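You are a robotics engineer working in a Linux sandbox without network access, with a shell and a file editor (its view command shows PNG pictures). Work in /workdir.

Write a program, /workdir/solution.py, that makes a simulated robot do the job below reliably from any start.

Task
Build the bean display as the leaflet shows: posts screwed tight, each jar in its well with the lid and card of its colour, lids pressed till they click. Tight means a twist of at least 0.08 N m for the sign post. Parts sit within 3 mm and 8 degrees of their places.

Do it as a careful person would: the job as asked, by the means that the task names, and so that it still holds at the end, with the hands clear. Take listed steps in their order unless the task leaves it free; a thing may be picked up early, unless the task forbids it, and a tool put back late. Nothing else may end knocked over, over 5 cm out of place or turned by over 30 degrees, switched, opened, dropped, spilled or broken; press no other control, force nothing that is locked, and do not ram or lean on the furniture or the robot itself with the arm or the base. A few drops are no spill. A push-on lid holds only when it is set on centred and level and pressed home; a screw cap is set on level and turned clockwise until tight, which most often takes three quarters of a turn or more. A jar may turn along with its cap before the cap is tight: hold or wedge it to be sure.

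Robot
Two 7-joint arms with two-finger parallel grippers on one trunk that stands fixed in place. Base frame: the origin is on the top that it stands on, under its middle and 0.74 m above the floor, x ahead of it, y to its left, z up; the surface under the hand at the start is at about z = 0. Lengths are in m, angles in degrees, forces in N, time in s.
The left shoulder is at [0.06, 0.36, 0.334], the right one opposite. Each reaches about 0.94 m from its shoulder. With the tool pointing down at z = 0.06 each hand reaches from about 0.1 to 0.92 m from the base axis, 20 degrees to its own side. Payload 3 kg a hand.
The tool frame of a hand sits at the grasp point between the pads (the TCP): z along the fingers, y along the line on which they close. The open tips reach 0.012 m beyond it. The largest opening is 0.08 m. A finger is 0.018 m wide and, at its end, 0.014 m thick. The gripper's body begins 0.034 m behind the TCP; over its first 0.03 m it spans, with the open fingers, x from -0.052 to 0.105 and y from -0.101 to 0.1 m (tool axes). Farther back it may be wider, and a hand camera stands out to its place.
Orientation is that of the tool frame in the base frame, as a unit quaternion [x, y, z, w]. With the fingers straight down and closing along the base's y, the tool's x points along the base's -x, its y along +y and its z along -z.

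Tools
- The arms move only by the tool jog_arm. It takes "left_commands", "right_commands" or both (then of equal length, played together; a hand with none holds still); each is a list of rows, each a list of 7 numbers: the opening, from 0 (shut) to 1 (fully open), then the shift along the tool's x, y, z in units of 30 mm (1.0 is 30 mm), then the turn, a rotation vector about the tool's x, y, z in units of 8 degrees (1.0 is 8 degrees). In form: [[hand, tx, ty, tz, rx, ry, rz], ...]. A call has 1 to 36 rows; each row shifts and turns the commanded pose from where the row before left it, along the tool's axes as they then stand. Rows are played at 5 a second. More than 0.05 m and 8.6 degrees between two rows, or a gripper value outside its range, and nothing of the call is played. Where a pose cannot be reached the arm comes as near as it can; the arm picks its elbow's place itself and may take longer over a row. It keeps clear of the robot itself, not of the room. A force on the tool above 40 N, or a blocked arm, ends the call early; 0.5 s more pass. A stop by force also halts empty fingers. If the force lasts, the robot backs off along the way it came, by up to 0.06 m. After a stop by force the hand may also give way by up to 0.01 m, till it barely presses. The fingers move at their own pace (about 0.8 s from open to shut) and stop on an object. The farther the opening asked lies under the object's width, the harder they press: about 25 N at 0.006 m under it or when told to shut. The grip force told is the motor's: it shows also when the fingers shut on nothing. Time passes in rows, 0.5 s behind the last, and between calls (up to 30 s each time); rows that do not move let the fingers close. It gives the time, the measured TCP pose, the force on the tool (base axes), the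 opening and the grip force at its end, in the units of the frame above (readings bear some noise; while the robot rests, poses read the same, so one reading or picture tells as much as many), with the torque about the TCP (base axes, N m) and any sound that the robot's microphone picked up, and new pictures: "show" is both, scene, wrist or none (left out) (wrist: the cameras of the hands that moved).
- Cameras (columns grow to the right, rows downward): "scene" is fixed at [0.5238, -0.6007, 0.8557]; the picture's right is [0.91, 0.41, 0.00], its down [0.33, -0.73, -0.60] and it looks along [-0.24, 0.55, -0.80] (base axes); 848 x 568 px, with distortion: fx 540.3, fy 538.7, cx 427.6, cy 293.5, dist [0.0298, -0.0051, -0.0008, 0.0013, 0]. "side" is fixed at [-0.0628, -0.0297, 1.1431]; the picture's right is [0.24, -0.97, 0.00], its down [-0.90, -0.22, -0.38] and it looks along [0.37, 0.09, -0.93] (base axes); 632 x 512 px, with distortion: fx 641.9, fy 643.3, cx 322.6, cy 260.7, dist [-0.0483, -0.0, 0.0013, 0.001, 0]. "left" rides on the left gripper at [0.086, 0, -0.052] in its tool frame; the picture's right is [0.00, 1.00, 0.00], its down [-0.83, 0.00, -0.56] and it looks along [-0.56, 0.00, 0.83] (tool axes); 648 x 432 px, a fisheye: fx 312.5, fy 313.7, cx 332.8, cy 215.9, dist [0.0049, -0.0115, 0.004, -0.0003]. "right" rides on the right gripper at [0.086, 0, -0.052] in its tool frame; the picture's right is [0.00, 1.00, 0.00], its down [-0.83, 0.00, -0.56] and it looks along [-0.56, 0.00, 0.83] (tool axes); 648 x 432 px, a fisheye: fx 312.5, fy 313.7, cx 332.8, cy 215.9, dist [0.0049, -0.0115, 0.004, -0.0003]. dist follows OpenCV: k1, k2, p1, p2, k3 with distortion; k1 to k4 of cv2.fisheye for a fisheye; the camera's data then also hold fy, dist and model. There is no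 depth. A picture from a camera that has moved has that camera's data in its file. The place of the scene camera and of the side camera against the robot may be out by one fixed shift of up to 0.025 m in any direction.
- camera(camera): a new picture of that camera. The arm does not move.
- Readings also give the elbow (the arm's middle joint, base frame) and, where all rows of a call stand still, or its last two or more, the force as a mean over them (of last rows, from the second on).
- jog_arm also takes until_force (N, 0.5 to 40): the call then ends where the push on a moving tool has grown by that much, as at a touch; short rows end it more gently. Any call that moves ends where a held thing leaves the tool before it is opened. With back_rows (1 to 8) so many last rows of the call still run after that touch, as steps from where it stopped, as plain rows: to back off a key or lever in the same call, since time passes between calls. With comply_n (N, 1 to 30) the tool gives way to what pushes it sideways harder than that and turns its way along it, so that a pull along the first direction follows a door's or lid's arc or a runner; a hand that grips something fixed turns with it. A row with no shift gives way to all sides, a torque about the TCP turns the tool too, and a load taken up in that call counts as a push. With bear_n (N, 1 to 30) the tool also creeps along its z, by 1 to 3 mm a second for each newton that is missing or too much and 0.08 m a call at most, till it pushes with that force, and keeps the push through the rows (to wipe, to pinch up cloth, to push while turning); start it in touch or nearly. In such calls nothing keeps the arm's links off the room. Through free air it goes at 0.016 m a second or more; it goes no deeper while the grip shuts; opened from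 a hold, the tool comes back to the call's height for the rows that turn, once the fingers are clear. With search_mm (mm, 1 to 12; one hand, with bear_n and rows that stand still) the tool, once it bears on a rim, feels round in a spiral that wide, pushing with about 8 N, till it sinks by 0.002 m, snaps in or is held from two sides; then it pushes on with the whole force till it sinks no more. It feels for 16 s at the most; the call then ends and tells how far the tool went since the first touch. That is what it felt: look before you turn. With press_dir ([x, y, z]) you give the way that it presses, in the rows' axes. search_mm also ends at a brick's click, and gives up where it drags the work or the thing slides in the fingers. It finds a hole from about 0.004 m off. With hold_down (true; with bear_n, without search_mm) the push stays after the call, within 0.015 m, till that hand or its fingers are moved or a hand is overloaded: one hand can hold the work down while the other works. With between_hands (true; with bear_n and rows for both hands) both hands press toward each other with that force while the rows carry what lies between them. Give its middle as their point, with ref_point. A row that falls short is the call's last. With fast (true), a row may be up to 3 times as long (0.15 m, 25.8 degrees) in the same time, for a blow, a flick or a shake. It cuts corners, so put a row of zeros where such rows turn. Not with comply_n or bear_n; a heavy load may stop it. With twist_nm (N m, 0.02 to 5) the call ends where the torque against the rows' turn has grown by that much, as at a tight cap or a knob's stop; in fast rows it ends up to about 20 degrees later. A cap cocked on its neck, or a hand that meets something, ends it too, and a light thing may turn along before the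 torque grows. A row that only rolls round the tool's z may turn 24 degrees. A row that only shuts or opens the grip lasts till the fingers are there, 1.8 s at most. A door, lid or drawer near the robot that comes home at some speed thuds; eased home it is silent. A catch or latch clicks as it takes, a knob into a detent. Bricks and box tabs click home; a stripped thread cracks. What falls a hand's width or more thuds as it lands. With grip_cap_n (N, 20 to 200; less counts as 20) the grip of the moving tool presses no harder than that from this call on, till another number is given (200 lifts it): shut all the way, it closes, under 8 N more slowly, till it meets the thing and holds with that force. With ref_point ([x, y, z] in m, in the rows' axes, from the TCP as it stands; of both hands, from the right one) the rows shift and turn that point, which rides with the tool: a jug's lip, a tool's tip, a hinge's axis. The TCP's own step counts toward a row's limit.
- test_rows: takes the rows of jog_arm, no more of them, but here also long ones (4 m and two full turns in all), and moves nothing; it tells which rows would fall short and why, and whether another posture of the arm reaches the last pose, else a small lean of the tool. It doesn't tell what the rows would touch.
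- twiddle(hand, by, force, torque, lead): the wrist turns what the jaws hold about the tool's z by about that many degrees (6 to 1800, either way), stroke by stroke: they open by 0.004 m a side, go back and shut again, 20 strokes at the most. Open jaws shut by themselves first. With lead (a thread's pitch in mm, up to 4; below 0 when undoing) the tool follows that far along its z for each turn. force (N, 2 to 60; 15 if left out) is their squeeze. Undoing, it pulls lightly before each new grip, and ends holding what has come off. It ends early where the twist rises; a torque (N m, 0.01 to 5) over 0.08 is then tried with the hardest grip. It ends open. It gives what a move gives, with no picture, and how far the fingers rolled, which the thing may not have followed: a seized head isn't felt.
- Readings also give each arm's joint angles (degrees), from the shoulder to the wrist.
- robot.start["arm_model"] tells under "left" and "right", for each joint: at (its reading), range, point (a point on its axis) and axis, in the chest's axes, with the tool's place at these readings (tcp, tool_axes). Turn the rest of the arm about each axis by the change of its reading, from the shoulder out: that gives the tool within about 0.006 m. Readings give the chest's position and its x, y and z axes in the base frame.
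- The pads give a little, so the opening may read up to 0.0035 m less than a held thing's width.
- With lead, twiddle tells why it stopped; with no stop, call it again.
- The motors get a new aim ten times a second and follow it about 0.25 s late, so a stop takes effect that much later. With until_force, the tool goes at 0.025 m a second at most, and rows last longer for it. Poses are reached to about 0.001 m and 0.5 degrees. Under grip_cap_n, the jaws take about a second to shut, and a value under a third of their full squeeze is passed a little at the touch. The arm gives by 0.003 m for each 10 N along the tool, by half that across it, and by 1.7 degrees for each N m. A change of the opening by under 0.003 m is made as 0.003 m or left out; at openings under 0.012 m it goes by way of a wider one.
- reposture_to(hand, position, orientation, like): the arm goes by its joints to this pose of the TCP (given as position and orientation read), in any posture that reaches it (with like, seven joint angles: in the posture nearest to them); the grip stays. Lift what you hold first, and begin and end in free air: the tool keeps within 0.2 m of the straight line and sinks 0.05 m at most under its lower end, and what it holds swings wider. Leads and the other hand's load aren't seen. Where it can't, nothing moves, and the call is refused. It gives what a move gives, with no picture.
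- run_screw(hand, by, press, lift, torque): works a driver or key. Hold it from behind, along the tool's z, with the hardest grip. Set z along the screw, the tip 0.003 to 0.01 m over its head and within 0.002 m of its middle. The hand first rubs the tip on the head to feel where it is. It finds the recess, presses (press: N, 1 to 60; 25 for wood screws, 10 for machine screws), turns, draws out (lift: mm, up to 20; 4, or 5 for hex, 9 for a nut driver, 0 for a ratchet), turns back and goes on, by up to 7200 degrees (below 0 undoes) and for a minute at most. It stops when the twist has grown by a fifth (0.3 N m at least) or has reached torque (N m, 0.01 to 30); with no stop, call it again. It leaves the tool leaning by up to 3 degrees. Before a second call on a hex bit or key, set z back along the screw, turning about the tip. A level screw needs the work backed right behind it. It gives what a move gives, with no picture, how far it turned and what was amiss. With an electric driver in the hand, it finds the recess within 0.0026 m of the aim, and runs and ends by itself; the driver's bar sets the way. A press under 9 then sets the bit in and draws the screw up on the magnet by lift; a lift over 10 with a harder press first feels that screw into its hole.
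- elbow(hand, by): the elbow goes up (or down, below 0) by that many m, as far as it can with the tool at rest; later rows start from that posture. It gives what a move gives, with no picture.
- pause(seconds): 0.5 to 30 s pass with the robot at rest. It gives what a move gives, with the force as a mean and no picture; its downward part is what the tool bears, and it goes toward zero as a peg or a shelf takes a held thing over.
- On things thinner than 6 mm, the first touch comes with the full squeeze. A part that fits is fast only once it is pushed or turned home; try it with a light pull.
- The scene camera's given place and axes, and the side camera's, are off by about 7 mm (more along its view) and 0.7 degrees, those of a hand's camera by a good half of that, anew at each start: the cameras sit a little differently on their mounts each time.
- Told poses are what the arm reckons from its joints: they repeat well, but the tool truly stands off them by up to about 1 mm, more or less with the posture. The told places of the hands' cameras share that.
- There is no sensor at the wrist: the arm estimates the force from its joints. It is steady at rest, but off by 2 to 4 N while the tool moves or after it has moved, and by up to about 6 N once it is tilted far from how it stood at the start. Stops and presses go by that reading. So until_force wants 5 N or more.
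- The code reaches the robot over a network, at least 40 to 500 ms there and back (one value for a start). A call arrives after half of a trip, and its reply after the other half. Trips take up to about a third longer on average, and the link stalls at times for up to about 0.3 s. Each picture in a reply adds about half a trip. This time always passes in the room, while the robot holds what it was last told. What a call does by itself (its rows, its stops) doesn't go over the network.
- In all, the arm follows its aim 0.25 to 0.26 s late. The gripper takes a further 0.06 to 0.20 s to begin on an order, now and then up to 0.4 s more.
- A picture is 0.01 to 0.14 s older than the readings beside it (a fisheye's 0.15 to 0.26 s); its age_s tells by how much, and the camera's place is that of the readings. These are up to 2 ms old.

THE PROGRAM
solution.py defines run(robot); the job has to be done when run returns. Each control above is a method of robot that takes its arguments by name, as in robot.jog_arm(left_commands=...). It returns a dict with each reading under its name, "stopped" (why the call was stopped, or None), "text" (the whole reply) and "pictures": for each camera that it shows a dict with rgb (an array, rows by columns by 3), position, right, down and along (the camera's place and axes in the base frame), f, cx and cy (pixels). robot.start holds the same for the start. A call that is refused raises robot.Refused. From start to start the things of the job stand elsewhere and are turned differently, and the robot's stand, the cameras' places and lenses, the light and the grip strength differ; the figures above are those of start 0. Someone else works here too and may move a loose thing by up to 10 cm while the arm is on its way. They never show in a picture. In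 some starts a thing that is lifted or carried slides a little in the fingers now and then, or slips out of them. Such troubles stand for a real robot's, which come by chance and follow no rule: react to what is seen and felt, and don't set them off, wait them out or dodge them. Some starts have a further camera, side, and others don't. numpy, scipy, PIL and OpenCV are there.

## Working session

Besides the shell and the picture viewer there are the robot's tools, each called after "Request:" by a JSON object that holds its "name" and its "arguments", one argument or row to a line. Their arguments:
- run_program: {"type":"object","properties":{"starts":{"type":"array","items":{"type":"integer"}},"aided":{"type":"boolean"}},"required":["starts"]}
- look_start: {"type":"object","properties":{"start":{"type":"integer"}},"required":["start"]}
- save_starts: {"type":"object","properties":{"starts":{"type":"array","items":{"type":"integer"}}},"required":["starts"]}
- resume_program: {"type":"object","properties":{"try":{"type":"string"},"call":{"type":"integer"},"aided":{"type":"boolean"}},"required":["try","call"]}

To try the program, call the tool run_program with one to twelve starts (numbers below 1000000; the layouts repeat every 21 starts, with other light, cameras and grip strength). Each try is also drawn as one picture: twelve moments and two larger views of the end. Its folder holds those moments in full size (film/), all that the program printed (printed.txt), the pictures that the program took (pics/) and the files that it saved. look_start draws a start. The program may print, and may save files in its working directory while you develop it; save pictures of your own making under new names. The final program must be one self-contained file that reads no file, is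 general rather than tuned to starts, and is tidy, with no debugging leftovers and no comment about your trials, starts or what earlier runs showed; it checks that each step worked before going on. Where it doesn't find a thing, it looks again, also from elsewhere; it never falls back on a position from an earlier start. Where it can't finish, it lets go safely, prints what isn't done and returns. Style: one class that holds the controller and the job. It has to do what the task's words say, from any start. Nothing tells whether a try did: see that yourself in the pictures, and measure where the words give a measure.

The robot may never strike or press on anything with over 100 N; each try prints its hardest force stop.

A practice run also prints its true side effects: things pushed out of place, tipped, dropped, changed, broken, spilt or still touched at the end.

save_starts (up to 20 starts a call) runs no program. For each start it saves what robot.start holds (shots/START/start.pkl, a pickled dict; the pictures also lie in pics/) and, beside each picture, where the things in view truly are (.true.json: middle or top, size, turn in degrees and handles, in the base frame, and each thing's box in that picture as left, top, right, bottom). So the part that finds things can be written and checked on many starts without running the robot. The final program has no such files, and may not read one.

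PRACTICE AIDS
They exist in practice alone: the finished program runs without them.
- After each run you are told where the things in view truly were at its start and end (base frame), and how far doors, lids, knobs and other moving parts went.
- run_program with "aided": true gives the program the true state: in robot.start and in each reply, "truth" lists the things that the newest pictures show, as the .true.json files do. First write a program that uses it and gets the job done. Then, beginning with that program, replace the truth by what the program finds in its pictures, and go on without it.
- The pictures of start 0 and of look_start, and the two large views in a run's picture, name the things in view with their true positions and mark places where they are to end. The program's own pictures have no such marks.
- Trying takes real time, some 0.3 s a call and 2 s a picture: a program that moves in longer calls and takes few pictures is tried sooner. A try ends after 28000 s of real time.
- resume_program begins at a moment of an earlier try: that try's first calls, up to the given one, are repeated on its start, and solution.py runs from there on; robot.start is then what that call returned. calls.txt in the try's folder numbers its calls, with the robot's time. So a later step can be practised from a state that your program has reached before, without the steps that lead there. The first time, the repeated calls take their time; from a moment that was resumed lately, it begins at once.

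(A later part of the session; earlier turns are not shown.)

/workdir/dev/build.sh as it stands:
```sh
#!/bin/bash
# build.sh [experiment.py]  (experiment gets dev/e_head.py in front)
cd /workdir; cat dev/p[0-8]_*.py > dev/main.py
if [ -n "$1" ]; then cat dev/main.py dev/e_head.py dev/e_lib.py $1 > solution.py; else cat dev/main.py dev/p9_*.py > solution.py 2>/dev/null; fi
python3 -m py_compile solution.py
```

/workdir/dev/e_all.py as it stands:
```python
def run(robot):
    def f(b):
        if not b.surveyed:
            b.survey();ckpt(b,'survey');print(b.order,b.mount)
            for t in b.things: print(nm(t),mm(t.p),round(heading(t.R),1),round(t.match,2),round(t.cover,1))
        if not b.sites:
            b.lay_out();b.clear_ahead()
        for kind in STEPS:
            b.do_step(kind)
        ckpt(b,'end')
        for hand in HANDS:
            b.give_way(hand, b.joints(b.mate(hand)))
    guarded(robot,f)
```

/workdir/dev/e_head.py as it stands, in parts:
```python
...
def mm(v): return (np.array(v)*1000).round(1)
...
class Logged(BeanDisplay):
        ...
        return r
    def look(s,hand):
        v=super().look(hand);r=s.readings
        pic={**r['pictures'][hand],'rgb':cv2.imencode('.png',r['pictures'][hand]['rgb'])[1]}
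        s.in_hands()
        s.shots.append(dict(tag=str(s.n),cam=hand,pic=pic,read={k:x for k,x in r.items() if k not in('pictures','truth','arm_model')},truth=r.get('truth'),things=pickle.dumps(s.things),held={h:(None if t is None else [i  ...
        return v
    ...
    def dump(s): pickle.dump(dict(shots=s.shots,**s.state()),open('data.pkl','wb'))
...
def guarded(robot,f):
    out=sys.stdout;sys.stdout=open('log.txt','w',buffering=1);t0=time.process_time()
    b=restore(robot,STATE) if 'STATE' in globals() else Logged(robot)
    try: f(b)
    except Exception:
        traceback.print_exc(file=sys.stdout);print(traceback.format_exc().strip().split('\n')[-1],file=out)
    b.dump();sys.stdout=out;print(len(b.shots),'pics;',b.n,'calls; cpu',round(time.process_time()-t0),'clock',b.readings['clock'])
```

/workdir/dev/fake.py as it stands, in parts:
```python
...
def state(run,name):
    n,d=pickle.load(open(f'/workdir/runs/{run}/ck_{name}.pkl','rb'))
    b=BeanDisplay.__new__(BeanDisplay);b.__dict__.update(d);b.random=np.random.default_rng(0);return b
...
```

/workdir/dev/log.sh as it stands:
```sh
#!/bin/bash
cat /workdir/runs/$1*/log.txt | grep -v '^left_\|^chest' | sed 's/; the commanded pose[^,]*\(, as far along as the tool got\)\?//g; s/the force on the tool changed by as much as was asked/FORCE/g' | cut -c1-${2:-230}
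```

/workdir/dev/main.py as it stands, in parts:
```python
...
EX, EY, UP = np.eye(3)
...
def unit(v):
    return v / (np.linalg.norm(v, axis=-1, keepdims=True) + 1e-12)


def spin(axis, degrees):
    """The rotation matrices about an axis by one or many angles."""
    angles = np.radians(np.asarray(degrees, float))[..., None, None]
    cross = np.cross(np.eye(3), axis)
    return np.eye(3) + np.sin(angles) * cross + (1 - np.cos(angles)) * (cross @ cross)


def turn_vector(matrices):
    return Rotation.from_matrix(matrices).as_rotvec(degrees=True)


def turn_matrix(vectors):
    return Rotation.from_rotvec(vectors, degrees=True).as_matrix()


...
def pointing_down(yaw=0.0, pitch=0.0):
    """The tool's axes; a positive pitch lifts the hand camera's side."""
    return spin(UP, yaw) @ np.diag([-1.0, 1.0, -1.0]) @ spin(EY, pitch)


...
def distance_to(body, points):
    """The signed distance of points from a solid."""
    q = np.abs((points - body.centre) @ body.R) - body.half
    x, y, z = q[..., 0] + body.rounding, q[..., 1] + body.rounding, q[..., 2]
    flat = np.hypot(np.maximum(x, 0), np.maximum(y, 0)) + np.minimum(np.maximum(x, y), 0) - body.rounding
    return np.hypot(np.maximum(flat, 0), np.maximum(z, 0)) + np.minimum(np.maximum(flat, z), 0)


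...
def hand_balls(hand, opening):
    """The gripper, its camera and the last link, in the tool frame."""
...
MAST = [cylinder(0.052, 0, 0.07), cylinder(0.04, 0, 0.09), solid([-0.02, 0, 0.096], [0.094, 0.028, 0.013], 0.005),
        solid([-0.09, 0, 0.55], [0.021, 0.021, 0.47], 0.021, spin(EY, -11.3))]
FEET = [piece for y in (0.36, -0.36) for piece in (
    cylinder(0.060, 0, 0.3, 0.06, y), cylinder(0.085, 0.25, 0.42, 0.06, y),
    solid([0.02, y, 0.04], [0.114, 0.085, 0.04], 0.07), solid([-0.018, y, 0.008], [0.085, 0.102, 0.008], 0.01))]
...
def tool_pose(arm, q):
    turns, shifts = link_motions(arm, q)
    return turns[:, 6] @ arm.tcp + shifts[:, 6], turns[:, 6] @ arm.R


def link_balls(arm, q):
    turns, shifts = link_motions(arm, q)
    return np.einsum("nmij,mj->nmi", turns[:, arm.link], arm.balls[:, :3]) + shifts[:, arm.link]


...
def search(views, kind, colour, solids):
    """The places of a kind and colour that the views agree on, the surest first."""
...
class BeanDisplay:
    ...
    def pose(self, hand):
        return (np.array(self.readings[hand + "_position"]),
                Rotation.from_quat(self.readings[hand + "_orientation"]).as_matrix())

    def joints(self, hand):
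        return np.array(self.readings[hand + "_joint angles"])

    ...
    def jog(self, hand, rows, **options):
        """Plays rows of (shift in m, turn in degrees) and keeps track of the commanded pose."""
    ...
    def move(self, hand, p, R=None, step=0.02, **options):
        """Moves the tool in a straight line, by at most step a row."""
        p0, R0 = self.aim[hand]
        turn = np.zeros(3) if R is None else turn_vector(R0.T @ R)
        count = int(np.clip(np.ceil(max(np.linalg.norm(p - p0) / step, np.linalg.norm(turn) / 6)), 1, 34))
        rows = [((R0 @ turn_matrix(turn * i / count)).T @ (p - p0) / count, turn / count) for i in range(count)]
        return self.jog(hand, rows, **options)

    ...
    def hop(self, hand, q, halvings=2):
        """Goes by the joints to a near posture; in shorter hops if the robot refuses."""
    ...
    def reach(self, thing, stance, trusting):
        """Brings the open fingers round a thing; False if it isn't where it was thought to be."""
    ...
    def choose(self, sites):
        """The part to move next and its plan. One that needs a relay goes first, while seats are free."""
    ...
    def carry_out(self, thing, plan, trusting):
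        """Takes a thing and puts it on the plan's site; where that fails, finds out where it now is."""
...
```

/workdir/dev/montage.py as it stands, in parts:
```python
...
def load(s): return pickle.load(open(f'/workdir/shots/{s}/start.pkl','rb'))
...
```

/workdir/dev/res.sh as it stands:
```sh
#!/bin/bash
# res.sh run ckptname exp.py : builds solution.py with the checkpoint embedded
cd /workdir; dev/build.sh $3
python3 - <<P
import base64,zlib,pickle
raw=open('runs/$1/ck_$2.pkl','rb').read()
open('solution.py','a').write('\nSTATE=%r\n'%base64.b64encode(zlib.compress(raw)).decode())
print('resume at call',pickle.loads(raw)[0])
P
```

View /workdir/runs/016_start20/film.png

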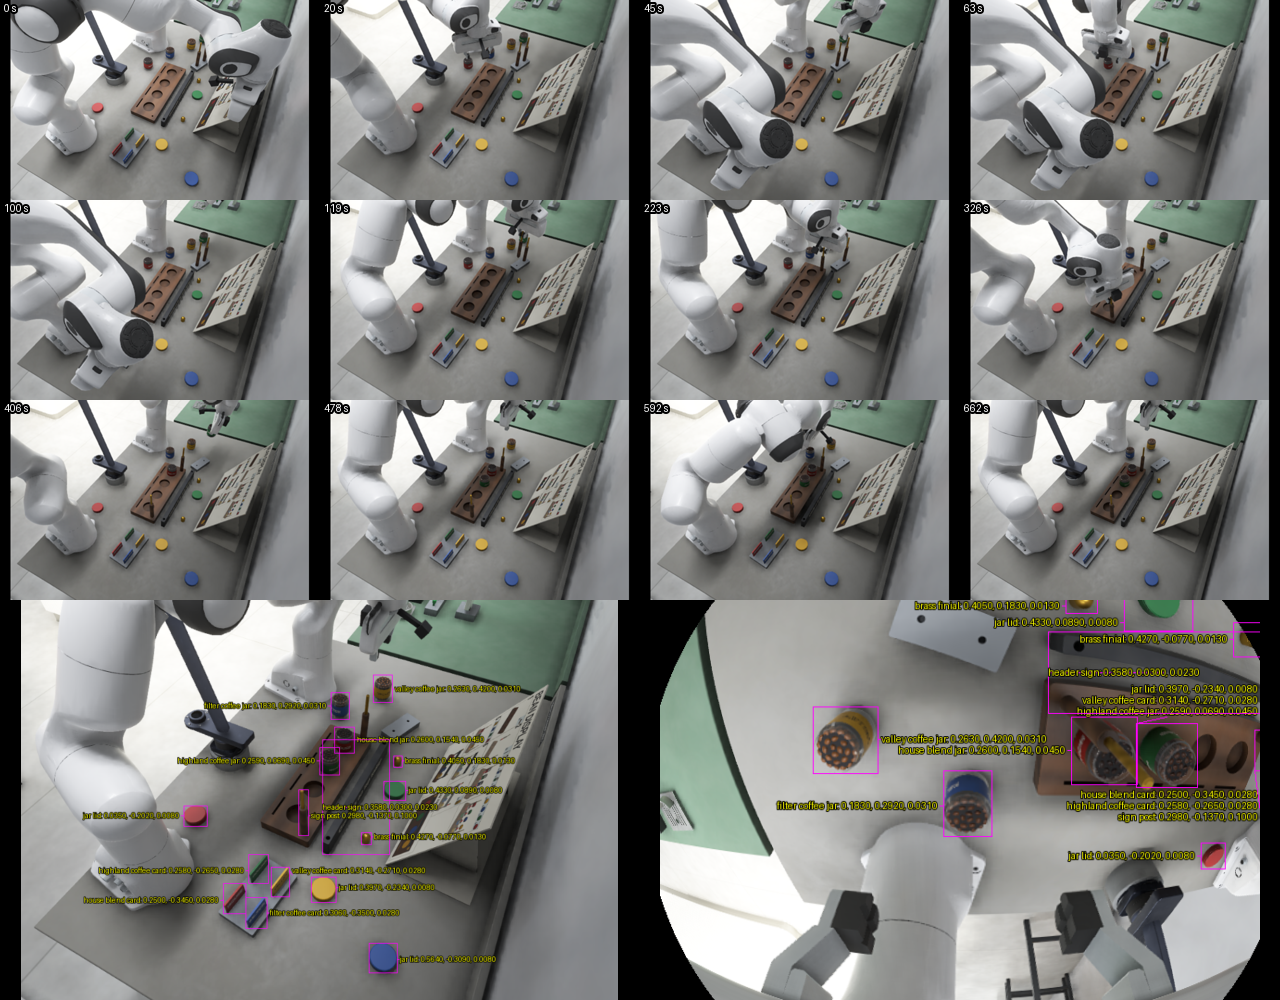

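```bash
cd /workdir/dev; sed -n 128,142p ../runs/016_start20/calls.txt | cut -c1-220; python3 - <<'EOF'
import re
s=open('e_head.py').read()
s=s.replace("    def look(s,hand):","""    def jog(s,hand,rows,**o):
        p,R=s.aim[hand]
        for shift,turn in rows: p,R=p+R@shift,R@turn_matrix(turn)
        r=super().jog(hand,rows,**o);q,S=s.pose(hand)
        if not r['stopped'] and 'bear_n' not in o and (np.linalg.norm(q-p)>.003 or np.linalg.norm(turn_vector(S@R.T))>1.5):
            print(f'   [{s.n}] SHORT',hand,'by',mm(q-p),turn_vector(S@R.T),'at',mm(q),'q',s.joints(hand),'|',[l for l in r['text'].split('\\n') if not l.startswith(('left_','right_','chest','clock'))])
        return r
    def look(s,hand):""",1)
open('e_head.py','w').write(s)
EOF
cat > e1.py <<'EOF'
def run(robot):
    def f(b):
        t,pl=b.choose([s for s in b.sites if s.kind=='jar' and not s.done])
        b.reach(t,pl,False)
    guarded(robot,f)
EOF
./res.sh 016_start20 128 dev/e1.py
```

```text
128 423.8 s jog_arm
129 427.1 s jog_arm
130 428.9 s reposture_to
131 430.7 s reposture_to
132 433.1 s reposture_to
133 435.2 s reposture_to
134 437.1 s reposture_to
135 438.1 s jog_arm
136 439.6 s jog_arm
137 440.5 s jog_arm
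138 443.3 s jog_arm
139 445.7 s reposture_to
140 447.4 s reposture_to
141 449.1 s reposture_to
142 450.2 s jog_arm
resume at call 128
```

Request:
{"name": "resume_program", "arguments": {
  "try": "016_start20",
  "call": 128
}}

```text
start 20: the program ran to its end; ended at 443 s after 10 calls; force stops 0; side effects: none; picture: runs/017_start20/film.png
truly, at the start (base frame, m): house blend jar middle [0.113, 0.159, 0.031], turned 83.0 degrees; house blend card middle [0.25, -0.345, 0.028], turned -96.0 degrees; highland coffee jar middle [0.306, 0.513, 0.031], turned -30.0 degrees; highland coffee card middle [0.258, -0.265, 0.028], turned -96.0 degrees; filter coffee jar middle [0.183, 0.292, 0.031], turned -20.0 degrees; filter coffee card middle [0.306, -0.35, 0.028], turned -96.0 degrees; valley coffee jar middle [0.263, 0.42, 0.031], turned 37.0 degrees; valley coffee card middle [0.314, -0.271, 0.028], turned -96.0 degrees; brass finial middle [0.405, 0.183, 0.013], turned -33.0 degrees; brass finial middle [0.427, -0.077, 0.013], turned -3.0 degrees; header sign middle [0.358, 0.03, 0.023], turned -90.0 degrees; jar lid middle [0.035, -0.202, 0.008], turned 139.0 degrees; jar lid middle [0.433, 0.089, 0.008], turned -132.0 degrees; jar lid middle [0.564, -0.309, 0.008], turned 176.0 degrees; jar lid middle [0.397, -0.234, 0.008], turned 130.0 degrees; sign post middle [0.377, 0.334, 0.09], turned -111.0 degrees
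truly, at the end (base frame, m): house blend jar middle [0.26, 0.154, 0.045], turned 23.0 degrees; house blend card middle [0.25, -0.345, 0.028], turned -96.0 degrees; highland coffee jar middle [0.259, 0.069, 0.045], turned -105.0 degrees; highland coffee card middle [0.258, -0.265, 0.028], turned -96.0 degrees; filter coffee jar middle [0.183, 0.292, 0.031], turned -20.0 degrees; filter coffee card middle [0.306, -0.35, 0.028], turned -96.0 degrees; valley coffee jar middle [0.263, 0.42, 0.031], turned 37.0 degrees; valley coffee card middle [0.314, -0.271, 0.028], turned -96.0 degrees; brass finial middle [0.405, 0.183, 0.013], turned -33.0 degrees; brass finial middle [0.427, -0.077, 0.013], turned -3.0 degrees; header sign middle [0.358, 0.03, 0.023], turned -90.0 degrees; jar lid middle [0.035, -0.202, 0.008], turned 139.0 degrees; jar lid middle [0.433, 0.089, 0.008], turned -132.0 degrees; jar lid middle [0.564, -0.309, 0.008], turned 176.0 degrees; jar lid middle [0.397, -0.234, 0.008], turned 130.0 degrees; sign post middle [0.298, -0.137, 0.1], turned -111.0 degrees
1 pics; 138 calls; cpu 2 clock 442.6
```

```bash
cd /workdir/dev; ./log.sh 017 700
```

```text
      #0 reach blue jar m0.97 c1.00 d[ 0.8 -0.2  0. ] r[0. 0. 0.]
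   [136] SHORT right by [-1.   0.3 23.3] [ 0.12 -0.06  0.14] at [182.8 292.5  96.3] q [ 34.1  52.3  48.7  99.7 -30.8  45.6 -72.9] | ["right hand out of reach, approached as far as the arm can: row 2 (row 2: the arm would meet the robot's body; short by 0.004 m and 0.0 degrees)", "right joints allow a turn about the tool's z of: [50.0, -20.0]"]
   [137] SHORT right by [-0.8  0.2 53. ] [ 0.12 -0.06  0.14] at [183.  292.4  96. ] q [ 34.1  52.3  48.6  99.7 -30.8  45.6 -72.9] | ["right hand out of reach, approached as far as the arm can: row 1 (row 1: the arm would meet the robot's body; short by 0.004 m and 0.0 degrees)", "right joints allow a turn about the tool's z of: [50.0, -20.0]"]
```

```bash
cd /workdir/dev; cat > t.py <<'EOF'
from fake import *
b=state('016_start20','128')
arm=b.arms['right'];q=np.array([[34.1,52.3,48.7,99.7,-30.8,45.6,-72.9]])
p,R=tool_pose(arm,q);print(p,R)
C=link_balls(arm,q)[0];r=arm.balls[:,3]
hb=hand_balls('right',.067);H=hb[:,:3]@R[0].T+p[0]
for name,S in (('mast',MAST),('feet',FEET)):
    for i,s in enumerate(S):
        d=distance_to(s,C)-r;dh=distance_to(s,H)-hb[:,3]
        print(name,i,'link',arm.link[d.argmin()],d.argmin(),round(d.min()*1000),'hand',round(dh.min()*1000),hb[dh.argmin()]*1000)
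print(C*1000)
print(b.joints('left'))
EOF
python3 t.py; python3 - <<'EOF'
import pickle
s=pickle.load(open('/workdir/shots/20/start.pkl','rb'))
print(s.keys());print(s['text'][:3000]);print(s['arm_model'])
EOF
```

```text
[[0.18 0.29 0.1 ]] [[[ 0.93 -0.26 -0.25]
  [-0.25 -0.97  0.07]
  [-0.26 -0.   -0.97]]]
mast 0 link 4 16 253 hand 205 [-15.  97. -40.   6.]
mast 1 link 4 16 246 hand 211 [-15.  97. -40.   6.]
mast 2 link 4 16 215 hand 187 [-15.  97. -40.   6.]
mast 3 link 4 15 193 hand 228 [-15.  97. -40.   6.]
feet 0 link 5 19 80 hand 39 [-47. -12. -48.   6.]
feet 1 link 5 19 55 hand 48 [   0.    0. -150.   45.]
feet 2 link 5 19 180 hand 48 [ -6.5 -36.    9.5   2.5]
feet 3 link 4 16 261 hand 119 [-6.5 45.5  9.5  2.5]
feet 4 link 1 1 -30 hand 498 [  0.  82. -58.  23.]
feet 5 link 1 1 -148 hand 477 [  0.  78. -94.  26.]
feet 6 link 1 0 190 hand 477 [ 15.  97. -40.   6.]
feet 7 link 1 1 254 hand 475 [ 15.  97. -40.   6.]
[[  99.34 -418.07  334.  ]
 [  60.1  -360.1   334.  ]
 [  20.86 -302.13  334.  ]
 [ 122.22 -318.04  391.97]
 [ 163.64 -290.    430.61]
 [ 205.06 -261.96  469.26]
 [ 246.47 -233.93  507.9 ]
 [ 301.27 -165.85  451.52]
 [ 260.   -149.96  484.22]
 [ 218.73 -134.07  516.92]
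 [ 297.53  -45.7   480.95]
 [ 287.72   -7.63  450.06]
 [ 277.91   30.44  419.17]
 [ 210.03   65.58  403.11]
 [ 190.54  103.17  374.69]
 [ 171.05  140.75  346.27]
 [ 164.12  186.68  307.97]
 [ 200.41  188.52  298.71]
 [ 236.7   190.35  289.44]
 [ 229.85  279.21  280.12]
 [ 244.86  274.96  338.05]]
[ 41.1  -1.6  13.8 154.4   4.6  42.    5.9]
dict_keys(['stopped', 'text', 'clock', 'left_position', 'left_orientation', 'left_contact_force', 'left_moment', 'left_width', 'left_grasp_force', 'left_joint angles', 'left_elbow', 'right_position', 'right_orientation', 'right_contact_force', 'right_moment', 'right_width', 'right_grasp_force', 'right_joint angles', 'right_elbow', 'chest position', 'chest axes', 'pictures', 'arm_model'])
clock: 0.0
left_position: [0.4601, 0.4628, 0.3464]
left_orientation: [0.0, 1.0, 0.0, 0.001]
left_contact_force: [0.0, 0.0, 0.0]
left_moment: [0.0, 0.0, 0.0]
left_width: 0.0801
left_grasp_force: 0.0
left_joint angles: [-13.7, -24.2, -0.7, 141.5, -0.3, 62.7, -14.2]
left_elbow: [0.007, 0.3481, 0.656]
right_position: [0.6095, -0.1073, 0.2798]
right_orientation: [0.0, 1.0, 0.0, 0.001]
right_contact_force: [0.0, 0.0, 0.0]
right_moment: [0.0, 0.0, 0.0]
right_width: 0.0801
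right_grasp_force: 0.0
right_joint angles: [20.8, 12.5, 4.2, 110.2, -1.1, 57.2, 25.5]
right_elbow: [0.1969, -0.302, 0.625]
chest position: [0.0001, -0.0001, 0.334]
chest axes: [[1.0, 0.0, 0.0], [0.0, 1.0, 0.0], [0.0, 0.0, 1.0]]
{'left': {'at': [-13.71, -24.2, -0.65, 141.46, -0.29, 62.66, -14.16], 'range': [[-164.0, 164.0], [-99.0, 99.0], [-164.0, 164.0], [6.0, 174.0], [-164.0, 164.0], [-33.0, 179.0], [-209.0, 119.0]], 'point': [[0.06, 0.36, 0.0], [0.06, 0.36, 0.0], [-0.0658, 0.3293, 0.2883], [0.0071, 0.3481, 0.3221], [0.3745, 0.4413, 0.2195], [0.3745, 0.4413, 0.2195], [0.46, 0.4628, 0.1126]], 'axis': [[0.0, 0.0, -1.0], [-0.237, 0.9715, 0.0], [0.3982, 0.0971, -0.9122], [-0.2471, 0.969, -0.0047], [-0.8619, -0.2176, 0.4581], [-0.2449, 0.9695, -0.0003], [-0.0014, -0.0001, 1.0]], 'slides': [False, False, False, False, False, False, False], 'tcp': [0.4602, 0.4628, 0.0126], 'tool_axes': [[-1.0, -0.0003, -0.0014], [-0.0003, 1.0, 0.0001], [0.0014, 0.0001, -1.0]]}, 'right': {'at': [20.76, 12.52, 4.18, 110.2, -1.06, 57.23, 25.46], 'range': [[-164.0, 164.0], [-99.0, 99.0], [-164.0, 164.0], [6.0, 174.0], [-164.0, 164.0], [-33.0, 179.0], [-209.0, 119.0]], 'point': [[0.06, -0.36, 0.0], [0.06, -0.36, 0.0], [0.1241, -0.3357, 0.3085], [0.197, -0.3016, 0.2907], [0.5298, -0.1451, 0.1527], [0.5298, -0.1451, 0.1527], [0.6094, -0.1073, 0.0458]], 'axis': [[0.0, 0.0, 1.0], [-0.3544, 0.9351, 0.0], [0.2028, 0.0769, 0.9762], [-0.4201, 0.9073, 0.0158], [0.7601, 0.3613, -0.5401], [-0.4292, 0.9032, 0.0002], [0.0011, 0.0008, -1.0]], 'slides': [False, False, False, False, False, False, False], 'tcp': [0.6095, -0.1072, -0.0542], 'tool_axes': [[-1.0, 0.0008, -0.0011], [0.0008, 1.0, 0.0008], [0.0011, 0.0008, -1.0]]}}
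```

```bash
cd /workdir/dev
cat > e1.py <<'EOF'
def rows_to(p0,R0,poses):
    out=[]
    for p,R in poses:
        out.append([1.0,*map(float,R0.T@(p-p0)/.03),*map(float,turn_vector(R0.T@R)/8)]);p0,R0=p,R
    return out
def run(robot):
    def f(b):
        h='right'
        b.move(h,np.array([.35,0,.3]),step=.04)
        p0,R0=b.aim[h]
        for yaw in (0,90):
          for poses in ([([.3,0,.1],yaw),([0,0,.1],yaw)],[([.3,.36,.1],yaw),([0.06,.36,.1],yaw)],[([.3,0,.1],yaw),([0,0,.1],yaw),([.3,0,.05],yaw),([0,0,.05],yaw)],[([.3,0,.1],yaw)]):
            t=time.time()
            r=robot.test_rows(right_commands=rows_to(p0,R0,[(np.array(p),pointing_down(y)) for p,y in poses]))
            print(poses,r,time.time()-t)
    guarded(robot,f)
EOF
./build.sh dev/e1.py
```

```text
(no output)
```

Request:
{"name": "run_program", "arguments": {
  "starts": [20]
}}

```text
start 20: the program ran to its end; ended at 4 s after 9 calls; force stops 0; side effects: none; picture: runs/018_start20/film.png
truly, at the start (base frame, m): house blend jar middle [0.113, 0.159, 0.031], turned 83.0 degrees; house blend card middle [0.25, -0.345, 0.028], turned -96.0 degrees; highland coffee jar middle [0.306, 0.513, 0.031], turned -30.0 degrees; highland coffee card middle [0.258, -0.265, 0.028], turned -96.0 degrees; filter coffee jar middle [0.183, 0.292, 0.031], turned -20.0 degrees; filter coffee card middle [0.306, -0.35, 0.028], turned -96.0 degrees; valley coffee jar middle [0.263, 0.42, 0.031], turned 37.0 degrees; valley coffee card middle [0.314, -0.271, 0.028], turned -96.0 degrees; brass finial middle [0.405, 0.183, 0.013], turned -33.0 degrees; brass finial middle [0.427, -0.077, 0.013], turned -3.0 degrees; header sign middle [0.358, 0.03, 0.023], turned -90.0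 degrees; jar lid middle [0.035, -0.202, 0.008], turned 139.0 degrees; jar lid middle [0.433, 0.089, 0.008], turned -132.0 degrees; jar lid middle [0.564, -0.309, 0.008], turned 176.0 degrees; jar lid middle [0.397, -0.234, 0.008], turned 130.0 degrees; sign post middle [0.377, 0.334, 0.09], turned -111.0 degrees
truly, at the end (base frame, m): house blend jar middle [0.113, 0.159, 0.031], turned 83.0 degrees; house blend card middle [0.25, -0.345, 0.028], turned -96.0 degrees; highland coffee jar middle [0.306, 0.513, 0.031], turned -30.0 degrees; highland coffee card middle [0.258, -0.265, 0.028], turned -96.0 degrees; filter coffee jar middle [0.183, 0.292, 0.031], turned -20.0 degrees; filter coffee card middle [0.306, -0.35, 0.028], turned -96.0 degrees; valley coffee jar middle [0.263, 0.42, 0.031], turned 37.0 degrees; valley coffee card middle [0.314, -0.271, 0.028], turned -96.0 degrees; brass finial middle [0.405, 0.183, 0.013], turned -33.0 degrees; brass finial middle [0.427, -0.077, 0.013], turned -3.0 degrees; header sign middle [0.358, 0.03, 0.023], turned -90.0 degrees; jar lid middle [0.035, -0.202, 0.008], turned 139.0 degrees; jar lid middle [0.433, 0.089, 0.008], turned -132.0 degrees; jar lid middle [0.564, -0.309, 0.008], turned 176.0 degrees; jar lid middle [0.397, -0.234, 0.008], turned 130.0 degrees; sign post middle [0.377, 0.334, 0.09], turned -111.0 degrees
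0 pics; 1 calls; cpu 0 clock 2.4
```

```bash
cd /workdir/dev; ./log.sh 018 1200
```

```text
[([0.3, 0, 0.1], 0), ([0, 0, 0.1], 0)] {'stopped': None, 'text': "right hand would fall short: row 2 (row 2: the arm would meet the robot's body; short by 0.114 m and 0.0 degrees; no clear posture reaches the last pose from here)", 'right hand would fall short': "row 2 (row 2: the arm would meet the robot's body; short by 0.114 m and 0.0 degrees; no clear posture reaches the last pose from here)", 'pictures': {}} 0.3108184337615967
[([0.3, 0.36, 0.1], 0), ([0.06, 0.36, 0.1], 0)] {'stopped': None, 'text': 'right hand would fall short: row 2 (row 2: the arm would meet the other arm; short by 0.204 m and 0.0 degrees; no clear posture reaches the last pose from here)', 'right hand would fall short': 'row 2 (row 2: the arm would meet the other arm; short by 0.204 m and 0.0 degrees; no clear posture reaches the last pose from here)', 'pictures': {}} 0.3315563201904297
[([0.3, 0, 0.1], 0), ([0, 0, 0.1], 0), ([0.3, 0, 0.05], 0), ([0, 0, 0.05], 0)] {'stopped': None, 'text': "right hand would fall short: row 2, 3, 4 (row 2: the arm would meet the robot's body; short by 0.114 m and 0.0 degrees; no clear posture reaches the last pose from here)", 'right hand would fall short': "row 2, 3, 4 (row 2: the arm would meet the robot's body; short by 0.114 m and 0.0 degrees; no clear posture reaches the last pose from here)", 'pictures': {}} 0.5422699451446533
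[([0.3, 0, 0.1], 0)] {'stopped': None, 'text': 'every row is in reach', 'every row is in reach': '', 'pictures': {}} 0.12075114250183105
[([0.3, 0, 0.1], 90), ([0, 0, 0.1], 90)] {'stopped': None, 'text': "right hand would fall short: row 2 (row 2: the arm would meet the robot's body; short by 0.11 m and 0.0 degrees; no clear posture reaches the last pose from here)", 'right hand would fall short': "row 2 (row 2: the arm would meet the robot's body; short by 0.11 m and 0.0 degrees; no clear posture reaches the last pose from here)", 'pictures': {}} 0.37032175064086914
[([0.3, 0.36, 0.1], 90), ([0.06, 0.36, 0.1], 90)] {'stopped': None, 'text': 'right hand would fall short: row 2 (row 2: the arm would meet the other arm; short by 0.216 m and 0.0 degrees; no clear posture reaches the last pose from here)', 'right hand would fall short': 'row 2 (row 2: the arm would meet the other arm; short by 0.216 m and 0.0 degrees; no clear posture reaches the last pose from here)', 'pictures': {}} 0.3353590965270996
[([0.3, 0, 0.1], 90), ([0, 0, 0.1], 90), ([0.3, 0, 0.05], 90), ([0, 0, 0.05], 90)] {'stopped': None, 'text': "right hand would fall short: row 2, 3, 4 (row 2: the arm would meet the robot's body; short by 0.11 m and 0.0 degrees; no clear posture reaches the last pose from here)", 'right hand would fall short': "row 2, 3, 4 (row 2: the arm would meet the robot's body; short by 0.11 m and 0.0 degrees; no clear posture reaches the last pose from here)", 'pictures': {}} 0.5899996757507324
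[([0.3, 0, 0.1], 90)] {'stopped': None, 'text': 'every row is in reach', 'every row is in reach': '', 'pictures': {}} 0.12078452110290527
```

```bash
cd /workdir/dev; cat > e1.py <<'EOF'
import re
def rows_to(p0,R0,poses):
    out=[]
    for p,R in poses:
        out.append([1.0,*map(float,R0.T@(p-p0)/.03),*map(float,turn_vector(R0.T@R)/8)]);p0,R0=p,R
    return out
def run(robot):
    def f(b):
        h='right';out=[]
        b.move(h,np.array([.35,0,.3]),step=.04)
        print(b.hop('left',np.array([-70,-20,0,110,0,85,0.])),b.joints('left'))
        p0,R0=b.aim[h]
        for name,c,phis in (('mast',[0,0],(0,-60)),('other',[.06,.36],(-20,-60)),('own',[.06,-.36],(60,0))):
          for phi in phis:
            d=spin(UP,phi)@EX
            for z in (.02,.06,.1,.16,.25):
              for yaw,pitch in ((0,0),(90,0),(-90,0),(45,0),(0,30),(0,-30),(90,30),(-90,30)):
                R=pointing_down(yaw+(phi if name!='mast' else 0),pitch);a=np.r_[c,z]+(.3 if name=='own' else .25)*d+(.05*d if name=='own' else 0);e=np.r_[c,z]
                try: r=robot.test_rows(right_commands=rows_to(p0,R0,[(a+.0*UP,R),(e,R)]))['text']
                except robot.Refused as x: r='REFUSED '+str(x)
                out.append((name,c,phi,z,yaw,pitch,a,e,R,r))
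        pickle.dump((out,b.joints('left'),b.joints('right'),b.arms),open('probe.pkl','wb'))
    guarded(robot,f)
EOF
./build.sh dev/e1.py
```

```text
(no output)
```

Request:
{"name": "run_program", "arguments": {
  "starts": [20]
}}

```text
start 20: the program ran to its end; ended at 44 s after 242 calls; force stops 0; side effects: none; picture: runs/019_start20/film.png
truly, at the start (base frame, m): house blend jar middle [0.113, 0.159, 0.031], turned 83.0 degrees; house blend card middle [0.25, -0.345, 0.028], turned -96.0 degrees; highland coffee jar middle [0.306, 0.513, 0.031], turned -30.0 degrees; highland coffee card middle [0.258, -0.265, 0.028], turned -96.0 degrees; filter coffee jar middle [0.183, 0.292, 0.031], turned -20.0 degrees; filter coffee card middle [0.306, -0.35, 0.028], turned -96.0 degrees; valley coffee jar middle [0.263, 0.42, 0.031], turned 37.0 degrees; valley coffee card middle [0.314, -0.271, 0.028], turned -96.0 degrees; brass finial middle [0.405, 0.183, 0.013], turned -33.0 degrees; brass finial middle [0.427, -0.077, 0.013], turned -3.0 degrees; header sign middle [0.358, 0.03, 0.023], turned -90.0 degrees; jar lid middle [0.035, -0.202, 0.008], turned 139.0 degrees; jar lid middle [0.433, 0.089, 0.008], turned -132.0 degrees; jar lid middle [0.564, -0.309, 0.008], turned 176.0 degrees; jar lid middle [0.397, -0.234, 0.008], turned 130.0 degrees; sign post middle [0.377, 0.334, 0.09], turned -111.0 degrees
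truly, at the end (base frame, m): house blend jar middle [0.113, 0.159, 0.031], turned 83.0 degrees; house blend card middle [0.25, -0.345, 0.028], turned -96.0 degrees; highland coffee jar middle [0.306, 0.513, 0.031], turned -30.0 degrees; highland coffee card middle [0.258, -0.265, 0.028], turned -96.0 degrees; filter coffee jar middle [0.183, 0.292, 0.031], turned -20.0 degrees; filter coffee card middle [0.306, -0.35, 0.028], turned -96.0 degrees; valley coffee jar middle [0.263, 0.42, 0.031], turned 37.0 degrees; valley coffee card middle [0.314, -0.271, 0.028], turned -96.0 degrees; brass finial middle [0.405, 0.183, 0.013], turned -33.0 degrees; brass finial middle [0.427, -0.077, 0.013], turned -3.0 degrees; header sign middle [0.358, 0.03, 0.023], turned -90.0 degrees; jar lid middle [0.035, -0.202, 0.008], turned 139.0 degrees; jar lid middle [0.433, 0.089, 0.008], turned -132.0 degrees; jar lid middle [0.564, -0.309, 0.008], turned 176.0 degrees; jar lid middle [0.397, -0.234, 0.008], turned 130.0 degrees; sign post middle [0.377, 0.334, 0.09], turned -111.0 degrees
0 pics; 2 calls; cpu 1 clock 4.9
```

```bash
cd /workdir/dev; ./log.sh 019 300; cat > t.py <<'EOF'
from fake import *
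import re,collections
out,ql,qr,arms=pickle.load(open('/workdir/runs/019_start20/probe.pkl','rb'))
T=collections.defaultdict(list);why={}
for name,c,phi,z,yaw,pitch,a,e,R,r in out:
    m=re.search(r'\(row (\d): ([^;]*); short by ([\d.]+) m and ([\d.]+)',r)
    if not m: s='ok'
    else:
        k=why.setdefault(m[2],'BOJKLMNPQ'[len(why)]);s=f"{k}{'*' if m[1]=='1' else ''}{float(m[3])*1000:.0f}"
    T[name,phi,z].append(s)
print(why);print('                   (0,0) (90,0) (-90,0) (45,0) (0,30) (0,-30) (90,30) (-90,30)')
for k,v in T.items(): print(f'{str(k):22}',*[f'{x:6}' for x in v])
EOF
python3 t.py
```

```text
True [-69.2 -20.1  -0.7 110.1  -0.1  84.9   0.1]
{"the arm would meet the robot's body": 'B', 'joint 7 at its end (1 is at the shoulder)': 'O', 'joint 4 at its end (1 is at the shoulder)': 'J', 'joint 2, 4 at its end (1 is at the shoulder)': 'K', 'the arm would meet the other arm': 'L', 'joint 4, 5 at its end (1 is at the shoulder)': 'M', 'joint 4, 6 at its end (1 is at the shoulder)': 'N'}
                   (0,0) (90,0) (-90,0) (45,0) (0,30) (0,-30) (90,30) (-90,30)
('mast', 0, 0.02)      B144   B136   B153   B91    B77    B181   B143   B144  
('mast', 0, 0.06)      B123   B123   B158   B89    B67    B163   B124   B124  
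('mast', 0, 0.1)       B114   B110   B167   B60    B58    B147   B106   B106  
('mast', 0, 0.16)      B100   B98    B173   B31    B45    B134   B94    B94   
('mast', 0, 0.25)      B80    B78    B168   B10    B25    B114   B73    O97   
('mast', -60, 0.02)    J*141  J*140  J*140  J*141  B*29   J*182  B*12   J*186 
('mast', -60, 0.06)    J*134  J*137  J*137  J*134  J*45   J*171  B204   J*175 
('mast', -60, 0.1)     J*123  K*120  K*120  J*123  K*42   K*158  B217   J*163 
('mast', -60, 0.16)    K*99   K*99   K*99   K*99   K*24   J*141  B208   J*141 
('mast', -60, 0.25)    K*57   K*57   K*57   B*65   B*9    K*108  B111   K*106 
('other', -20, 0.02)   B214   B208   B*91   L165   B164   L*65   L210   B204  
('other', -20, 0.06)   B214   B208   L*91   L189   B162   L*81   L*10   L225  
('other', -20, 0.1)    L210   B205   L*88   L206   L134   L*74   L*19   L*18  
('other', -20, 0.16)   L197   L198   B*74   L197   L136   L*57   L*22   L*28  
('other', -20, 0.25)   L*10   L*15   B*67   L204   L212   L*25   L236   B*30  
('other', -60, 0.02)   B214   B209   B*137  B169   B166   B*58   B205   B*42  
('other', -60, 0.06)   B214   B209   B*126  L169   B162   B*48   B205   O*72  
('other', -60, 0.1)    B201   B206   B*115  L173   L127   B*46   B205   O*87  
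('other', -60, 0.16)   L175   L174   B*100  L175   L117   B*32   L178   B*84  
('other', -60, 0.25)   L236   L231   B*87   L216   L192   B*15   L243   B*78  
('own', 60, 0.02)      B214   B209   B205   B167   B166   M243   B204   B205  
('own', 60, 0.06)      J237   J237   J237   J237   B162   B278   J230   J227  
('own', 60, 0.1)       J258   J258   J258   J259   J144   B297   K230   J231  
('own', 60, 0.16)      J256   J256   J256   J259   K136   M240   B246   J235  
('own', 60, 0.25)      K217   B225   K217   K217   B133   J342   B214   B201  
('own', 0, 0.02)       N212   N212   N212   B170   B163   B259   B202   B202  
('own', 0, 0.06)       J237   J240   J237   J239   B161   B277   J228   J228  
('own', 0, 0.1)        J258   J258   J258   J259   B156   B294   J248   J231  
('own', 0, 0.16)       B274   B274   B267   B273   B167   M240   B246   J235  
('own', 0, 0.25)       B230   B226   B234   K220   B134   B*12   B215   B202  
```

```bash
cd /workdir/dev; cat > t.py <<'EOF'
from fake import *
import re,collections
out,ql,qr,arms=pickle.load(open('/workdir/runs/019_start20/probe.pkl','rb'))
hb=hand_balls('right',.08)
for name,c,phi,z,yaw,pitch,a,e,R,r in out:
    m=re.search(r'\(row (\d): ([^;]*); short by ([\d.]+) m and ([\d.]+)',r)
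    if not m or m[1]=='1' or 'meet' not in m[2]: continue
    p=e+unit(a-e)*float(m[3]);H=hb[:,:3]@R.T+p
    if name=='mast':
        if phi: continue
        print(name,z,yaw,pitch,m[3],*[f'{(d:=distance_to(s,H)-hb[:,3]).min()*1000:5.0f}' for s in MAST],hb[d.argmin()]*1000)
    elif 'body' in m[2] and z<.12 and (name=='other' or phi==0):
        d=np.hypot(*(H[:,:2]-c).T)-hb[:,3]
        o=[]
        for top in (.08,.11,.14,.17,.2): 
            k=H[:,2]-hb[:,3]<top;o.append(d[k].min()*1000 if k.any() else -1)
        print(name,phi,z,yaw,pitch,m[3],np.round(o))
EOF
python3 t.py
```

```text
mast 0.02 0 0 0.144    -9   -10   -20     9 [ 93.   0. -62.  21.]
mast 0.02 90 0 0.136   -16    -9   -21    12 [  0.  82. -58.  23.]
mast 0.02 -90 0 0.153    -2     8   -21    28 [  0. -82. -58.  23.]
mast 0.02 45 0 0.091    -9     1   -21    19 [  0.    55.71 -94.    26.  ]
mast 0.02 0 30 0.077    25     9   -10   -11 [ 93.   0. -62.  21.]
mast 0.02 0 -30 0.181    -4     8     7    48 [   0.    0. -150.   45.]
mast 0.02 90 30 0.143   -11     1   -10    27 [  0.  82. -58.  23.]
mast 0.02 -90 30 0.144   -10     2   -10    28 [  0. -82. -58.  23.]
mast 0.06 0 0 0.123    31    11    -8    -8 [ 93.   0. -62.  21.]
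mast 0.06 90 0 0.123    10     4   -15    -1 [  5.  97. -40.   6.]
mast 0.06 -90 0 0.158    25    17   -15    33 [ -5. -97. -40.   6.]
mast 0.06 45 0 0.089     1     7   -15    21 [ 15.    62.76 -40.     6.  ]
mast 0.06 0 30 0.067    16    28    -6   -13 [ 93.   0. -62.  21.]
mast 0.06 0 -30 0.163   -22   -10   -14    18 [ 93.   0. -62.  21.]
mast 0.06 90 30 0.124     9    -4   -21     1 [ 15.  97. -40.   6.]
mast 0.06 -90 30 0.124     9    -4   -21     1 [ 15. -97. -40.   6.]
mast 0.1 0 0 0.114    64    51    32    -9 [ 93.   0. -62.  21.]
mast 0.1 90 0 0.11    19    16   -14    -6 [  5.  97. -40.   6.]
mast 0.1 -90 0 0.167    64    52    25    50 [ -5. -97. -40.   6.]
mast 0.1 45 0 0.06    18    -2    -5     6 [ 15.    51.35 -40.     6.  ]
mast 0.1 0 30 0.058    25    22    12   -14 [ 93.   0. -62.  21.]
mast 0.1 0 -30 0.147    16    -4   -23    -6 [ 93.   0. -62.  21.]
mast 0.1 90 30 0.106    16    12   -15    -8 [ 15.  97. -40.   6.]
mast 0.1 -90 30 0.106    16    12   -15    -8 [ 15. -97. -40.   6.]
mast 0.16 0 0 0.1    93    85    47   -11 [ 93.   0. -62.  21.]
mast 0.16 90 0 0.098    78    58    39    -6 [  5.  97. -40.   6.]
mast 0.16 -90 0 0.173   104    99    60    67 [ -5. -97. -40.   6.]
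mast 0.16 45 0 0.031    78    58    39    -6 [ 15.    39.94 -40.     6.  ]
mast 0.16 0 30 0.045    77    60    40   -15 [ 93.   0. -62.  21.]
mast 0.16 0 -30 0.134    76    56    37    -7 [ 93.   0. -62.  21.]
mast 0.16 90 30 0.094    76    56    37    -8 [ 15.  97. -40.   6.]
mast 0.16 -90 30 0.094    76    56    37    -8 [ 15. -97. -40.   6.]
mast 0.25 0 0 0.08   171   155   130   -13 [ 93.   0. -62.  21.]
mast 0.25 90 0 0.078   168   148   129    -8 [  5.  97. -40.   6.]
mast 0.25 -90 0 0.168   180   166   136    80 [  5. -97. -40.   6.]
mast 0.25 45 0 0.01   168   148   129    -8 [ 15.    28.53 -40.     6.  ]
mast 0.25 0 30 0.025   166   146   128   -17 [ 93.   0. -62.  21.]
mast 0.25 0 -30 0.114   166   146   127    -9 [ 93.   0. -62.  21.]
mast 0.25 90 30 0.073   166   146   127   -11 [ 15.  97. -40.   6.]
other -20 0.02 0 0 0.214 [100. 100. 100. 100. 100.]
other -20 0.02 90 0 0.208 [103. 103. 103. 103. 103.]
other -20 0.02 0 30 0.164 [157.  93.  93.  93.  93.]
other -20 0.02 -90 30 0.204 [101. 101. 101. 101. 101.]
other -20 0.06 0 0 0.214 [209. 100. 100. 100. 100.]
other -20 0.06 90 0 0.208 [142. 103. 103. 103. 103.]
other -20 0.06 0 30 0.162 [155. 155.  91.  91.  91.]
other -20 0.1 90 0 0.205 [ -1. 145. 100. 100. 100.]
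other -60 0.02 0 0 0.214 [100. 100. 100. 100. 100.]
other -60 0.02 90 0 0.209 [104. 104. 104. 104. 104.]
other -60 0.02 45 0 0.169 [101. 101. 101. 101. 101.]
other -60 0.02 0 30 0.166 [159.  95.  95.  95.  95.]
other -60 0.02 90 30 0.205 [102. 102. 102. 102. 102.]
other -60 0.06 0 0 0.214 [209. 100. 100. 100. 100.]
other -60 0.06 90 0 0.209 [143. 104. 104. 104. 104.]
other -60 0.06 0 30 0.162 [155. 155.  91.  91.  91.]
other -60 0.06 90 30 0.205 [139. 102. 102. 102. 102.]
other -60 0.1 0 0 0.201 [ -1. 197. 178.  87.  87.]
other -60 0.1 90 0 0.206 [ -1. 146. 101. 101. 101.]
other -60 0.1 90 30 0.205 [ -1. 145. 102. 102. 102.]
own 0 0.02 45 0 0.17 [102. 101. 101. 101. 101.]
own 0 0.02 0 30 0.163 [156.  92.  92.  92.  92.]
own 0 0.02 0 -30 0.259 [126. 126. 126. 126. 126.]
own 0 0.02 90 30 0.202 [99. 99. 99. 99. 99.]
own 0 0.02 -90 30 0.202 [99. 99. 99. 99. 99.]
own 0 0.06 0 30 0.161 [154. 154.  90.  90.  90.]
own 0 0.06 0 -30 0.277 [144. 144. 144. 144. 144.]
own 0 0.1 0 30 0.156 [ -1. 149. 149. 149.  85.]
own 0 0.1 0 -30 0.294 [ -1. 161. 161. 161. 161.]
```

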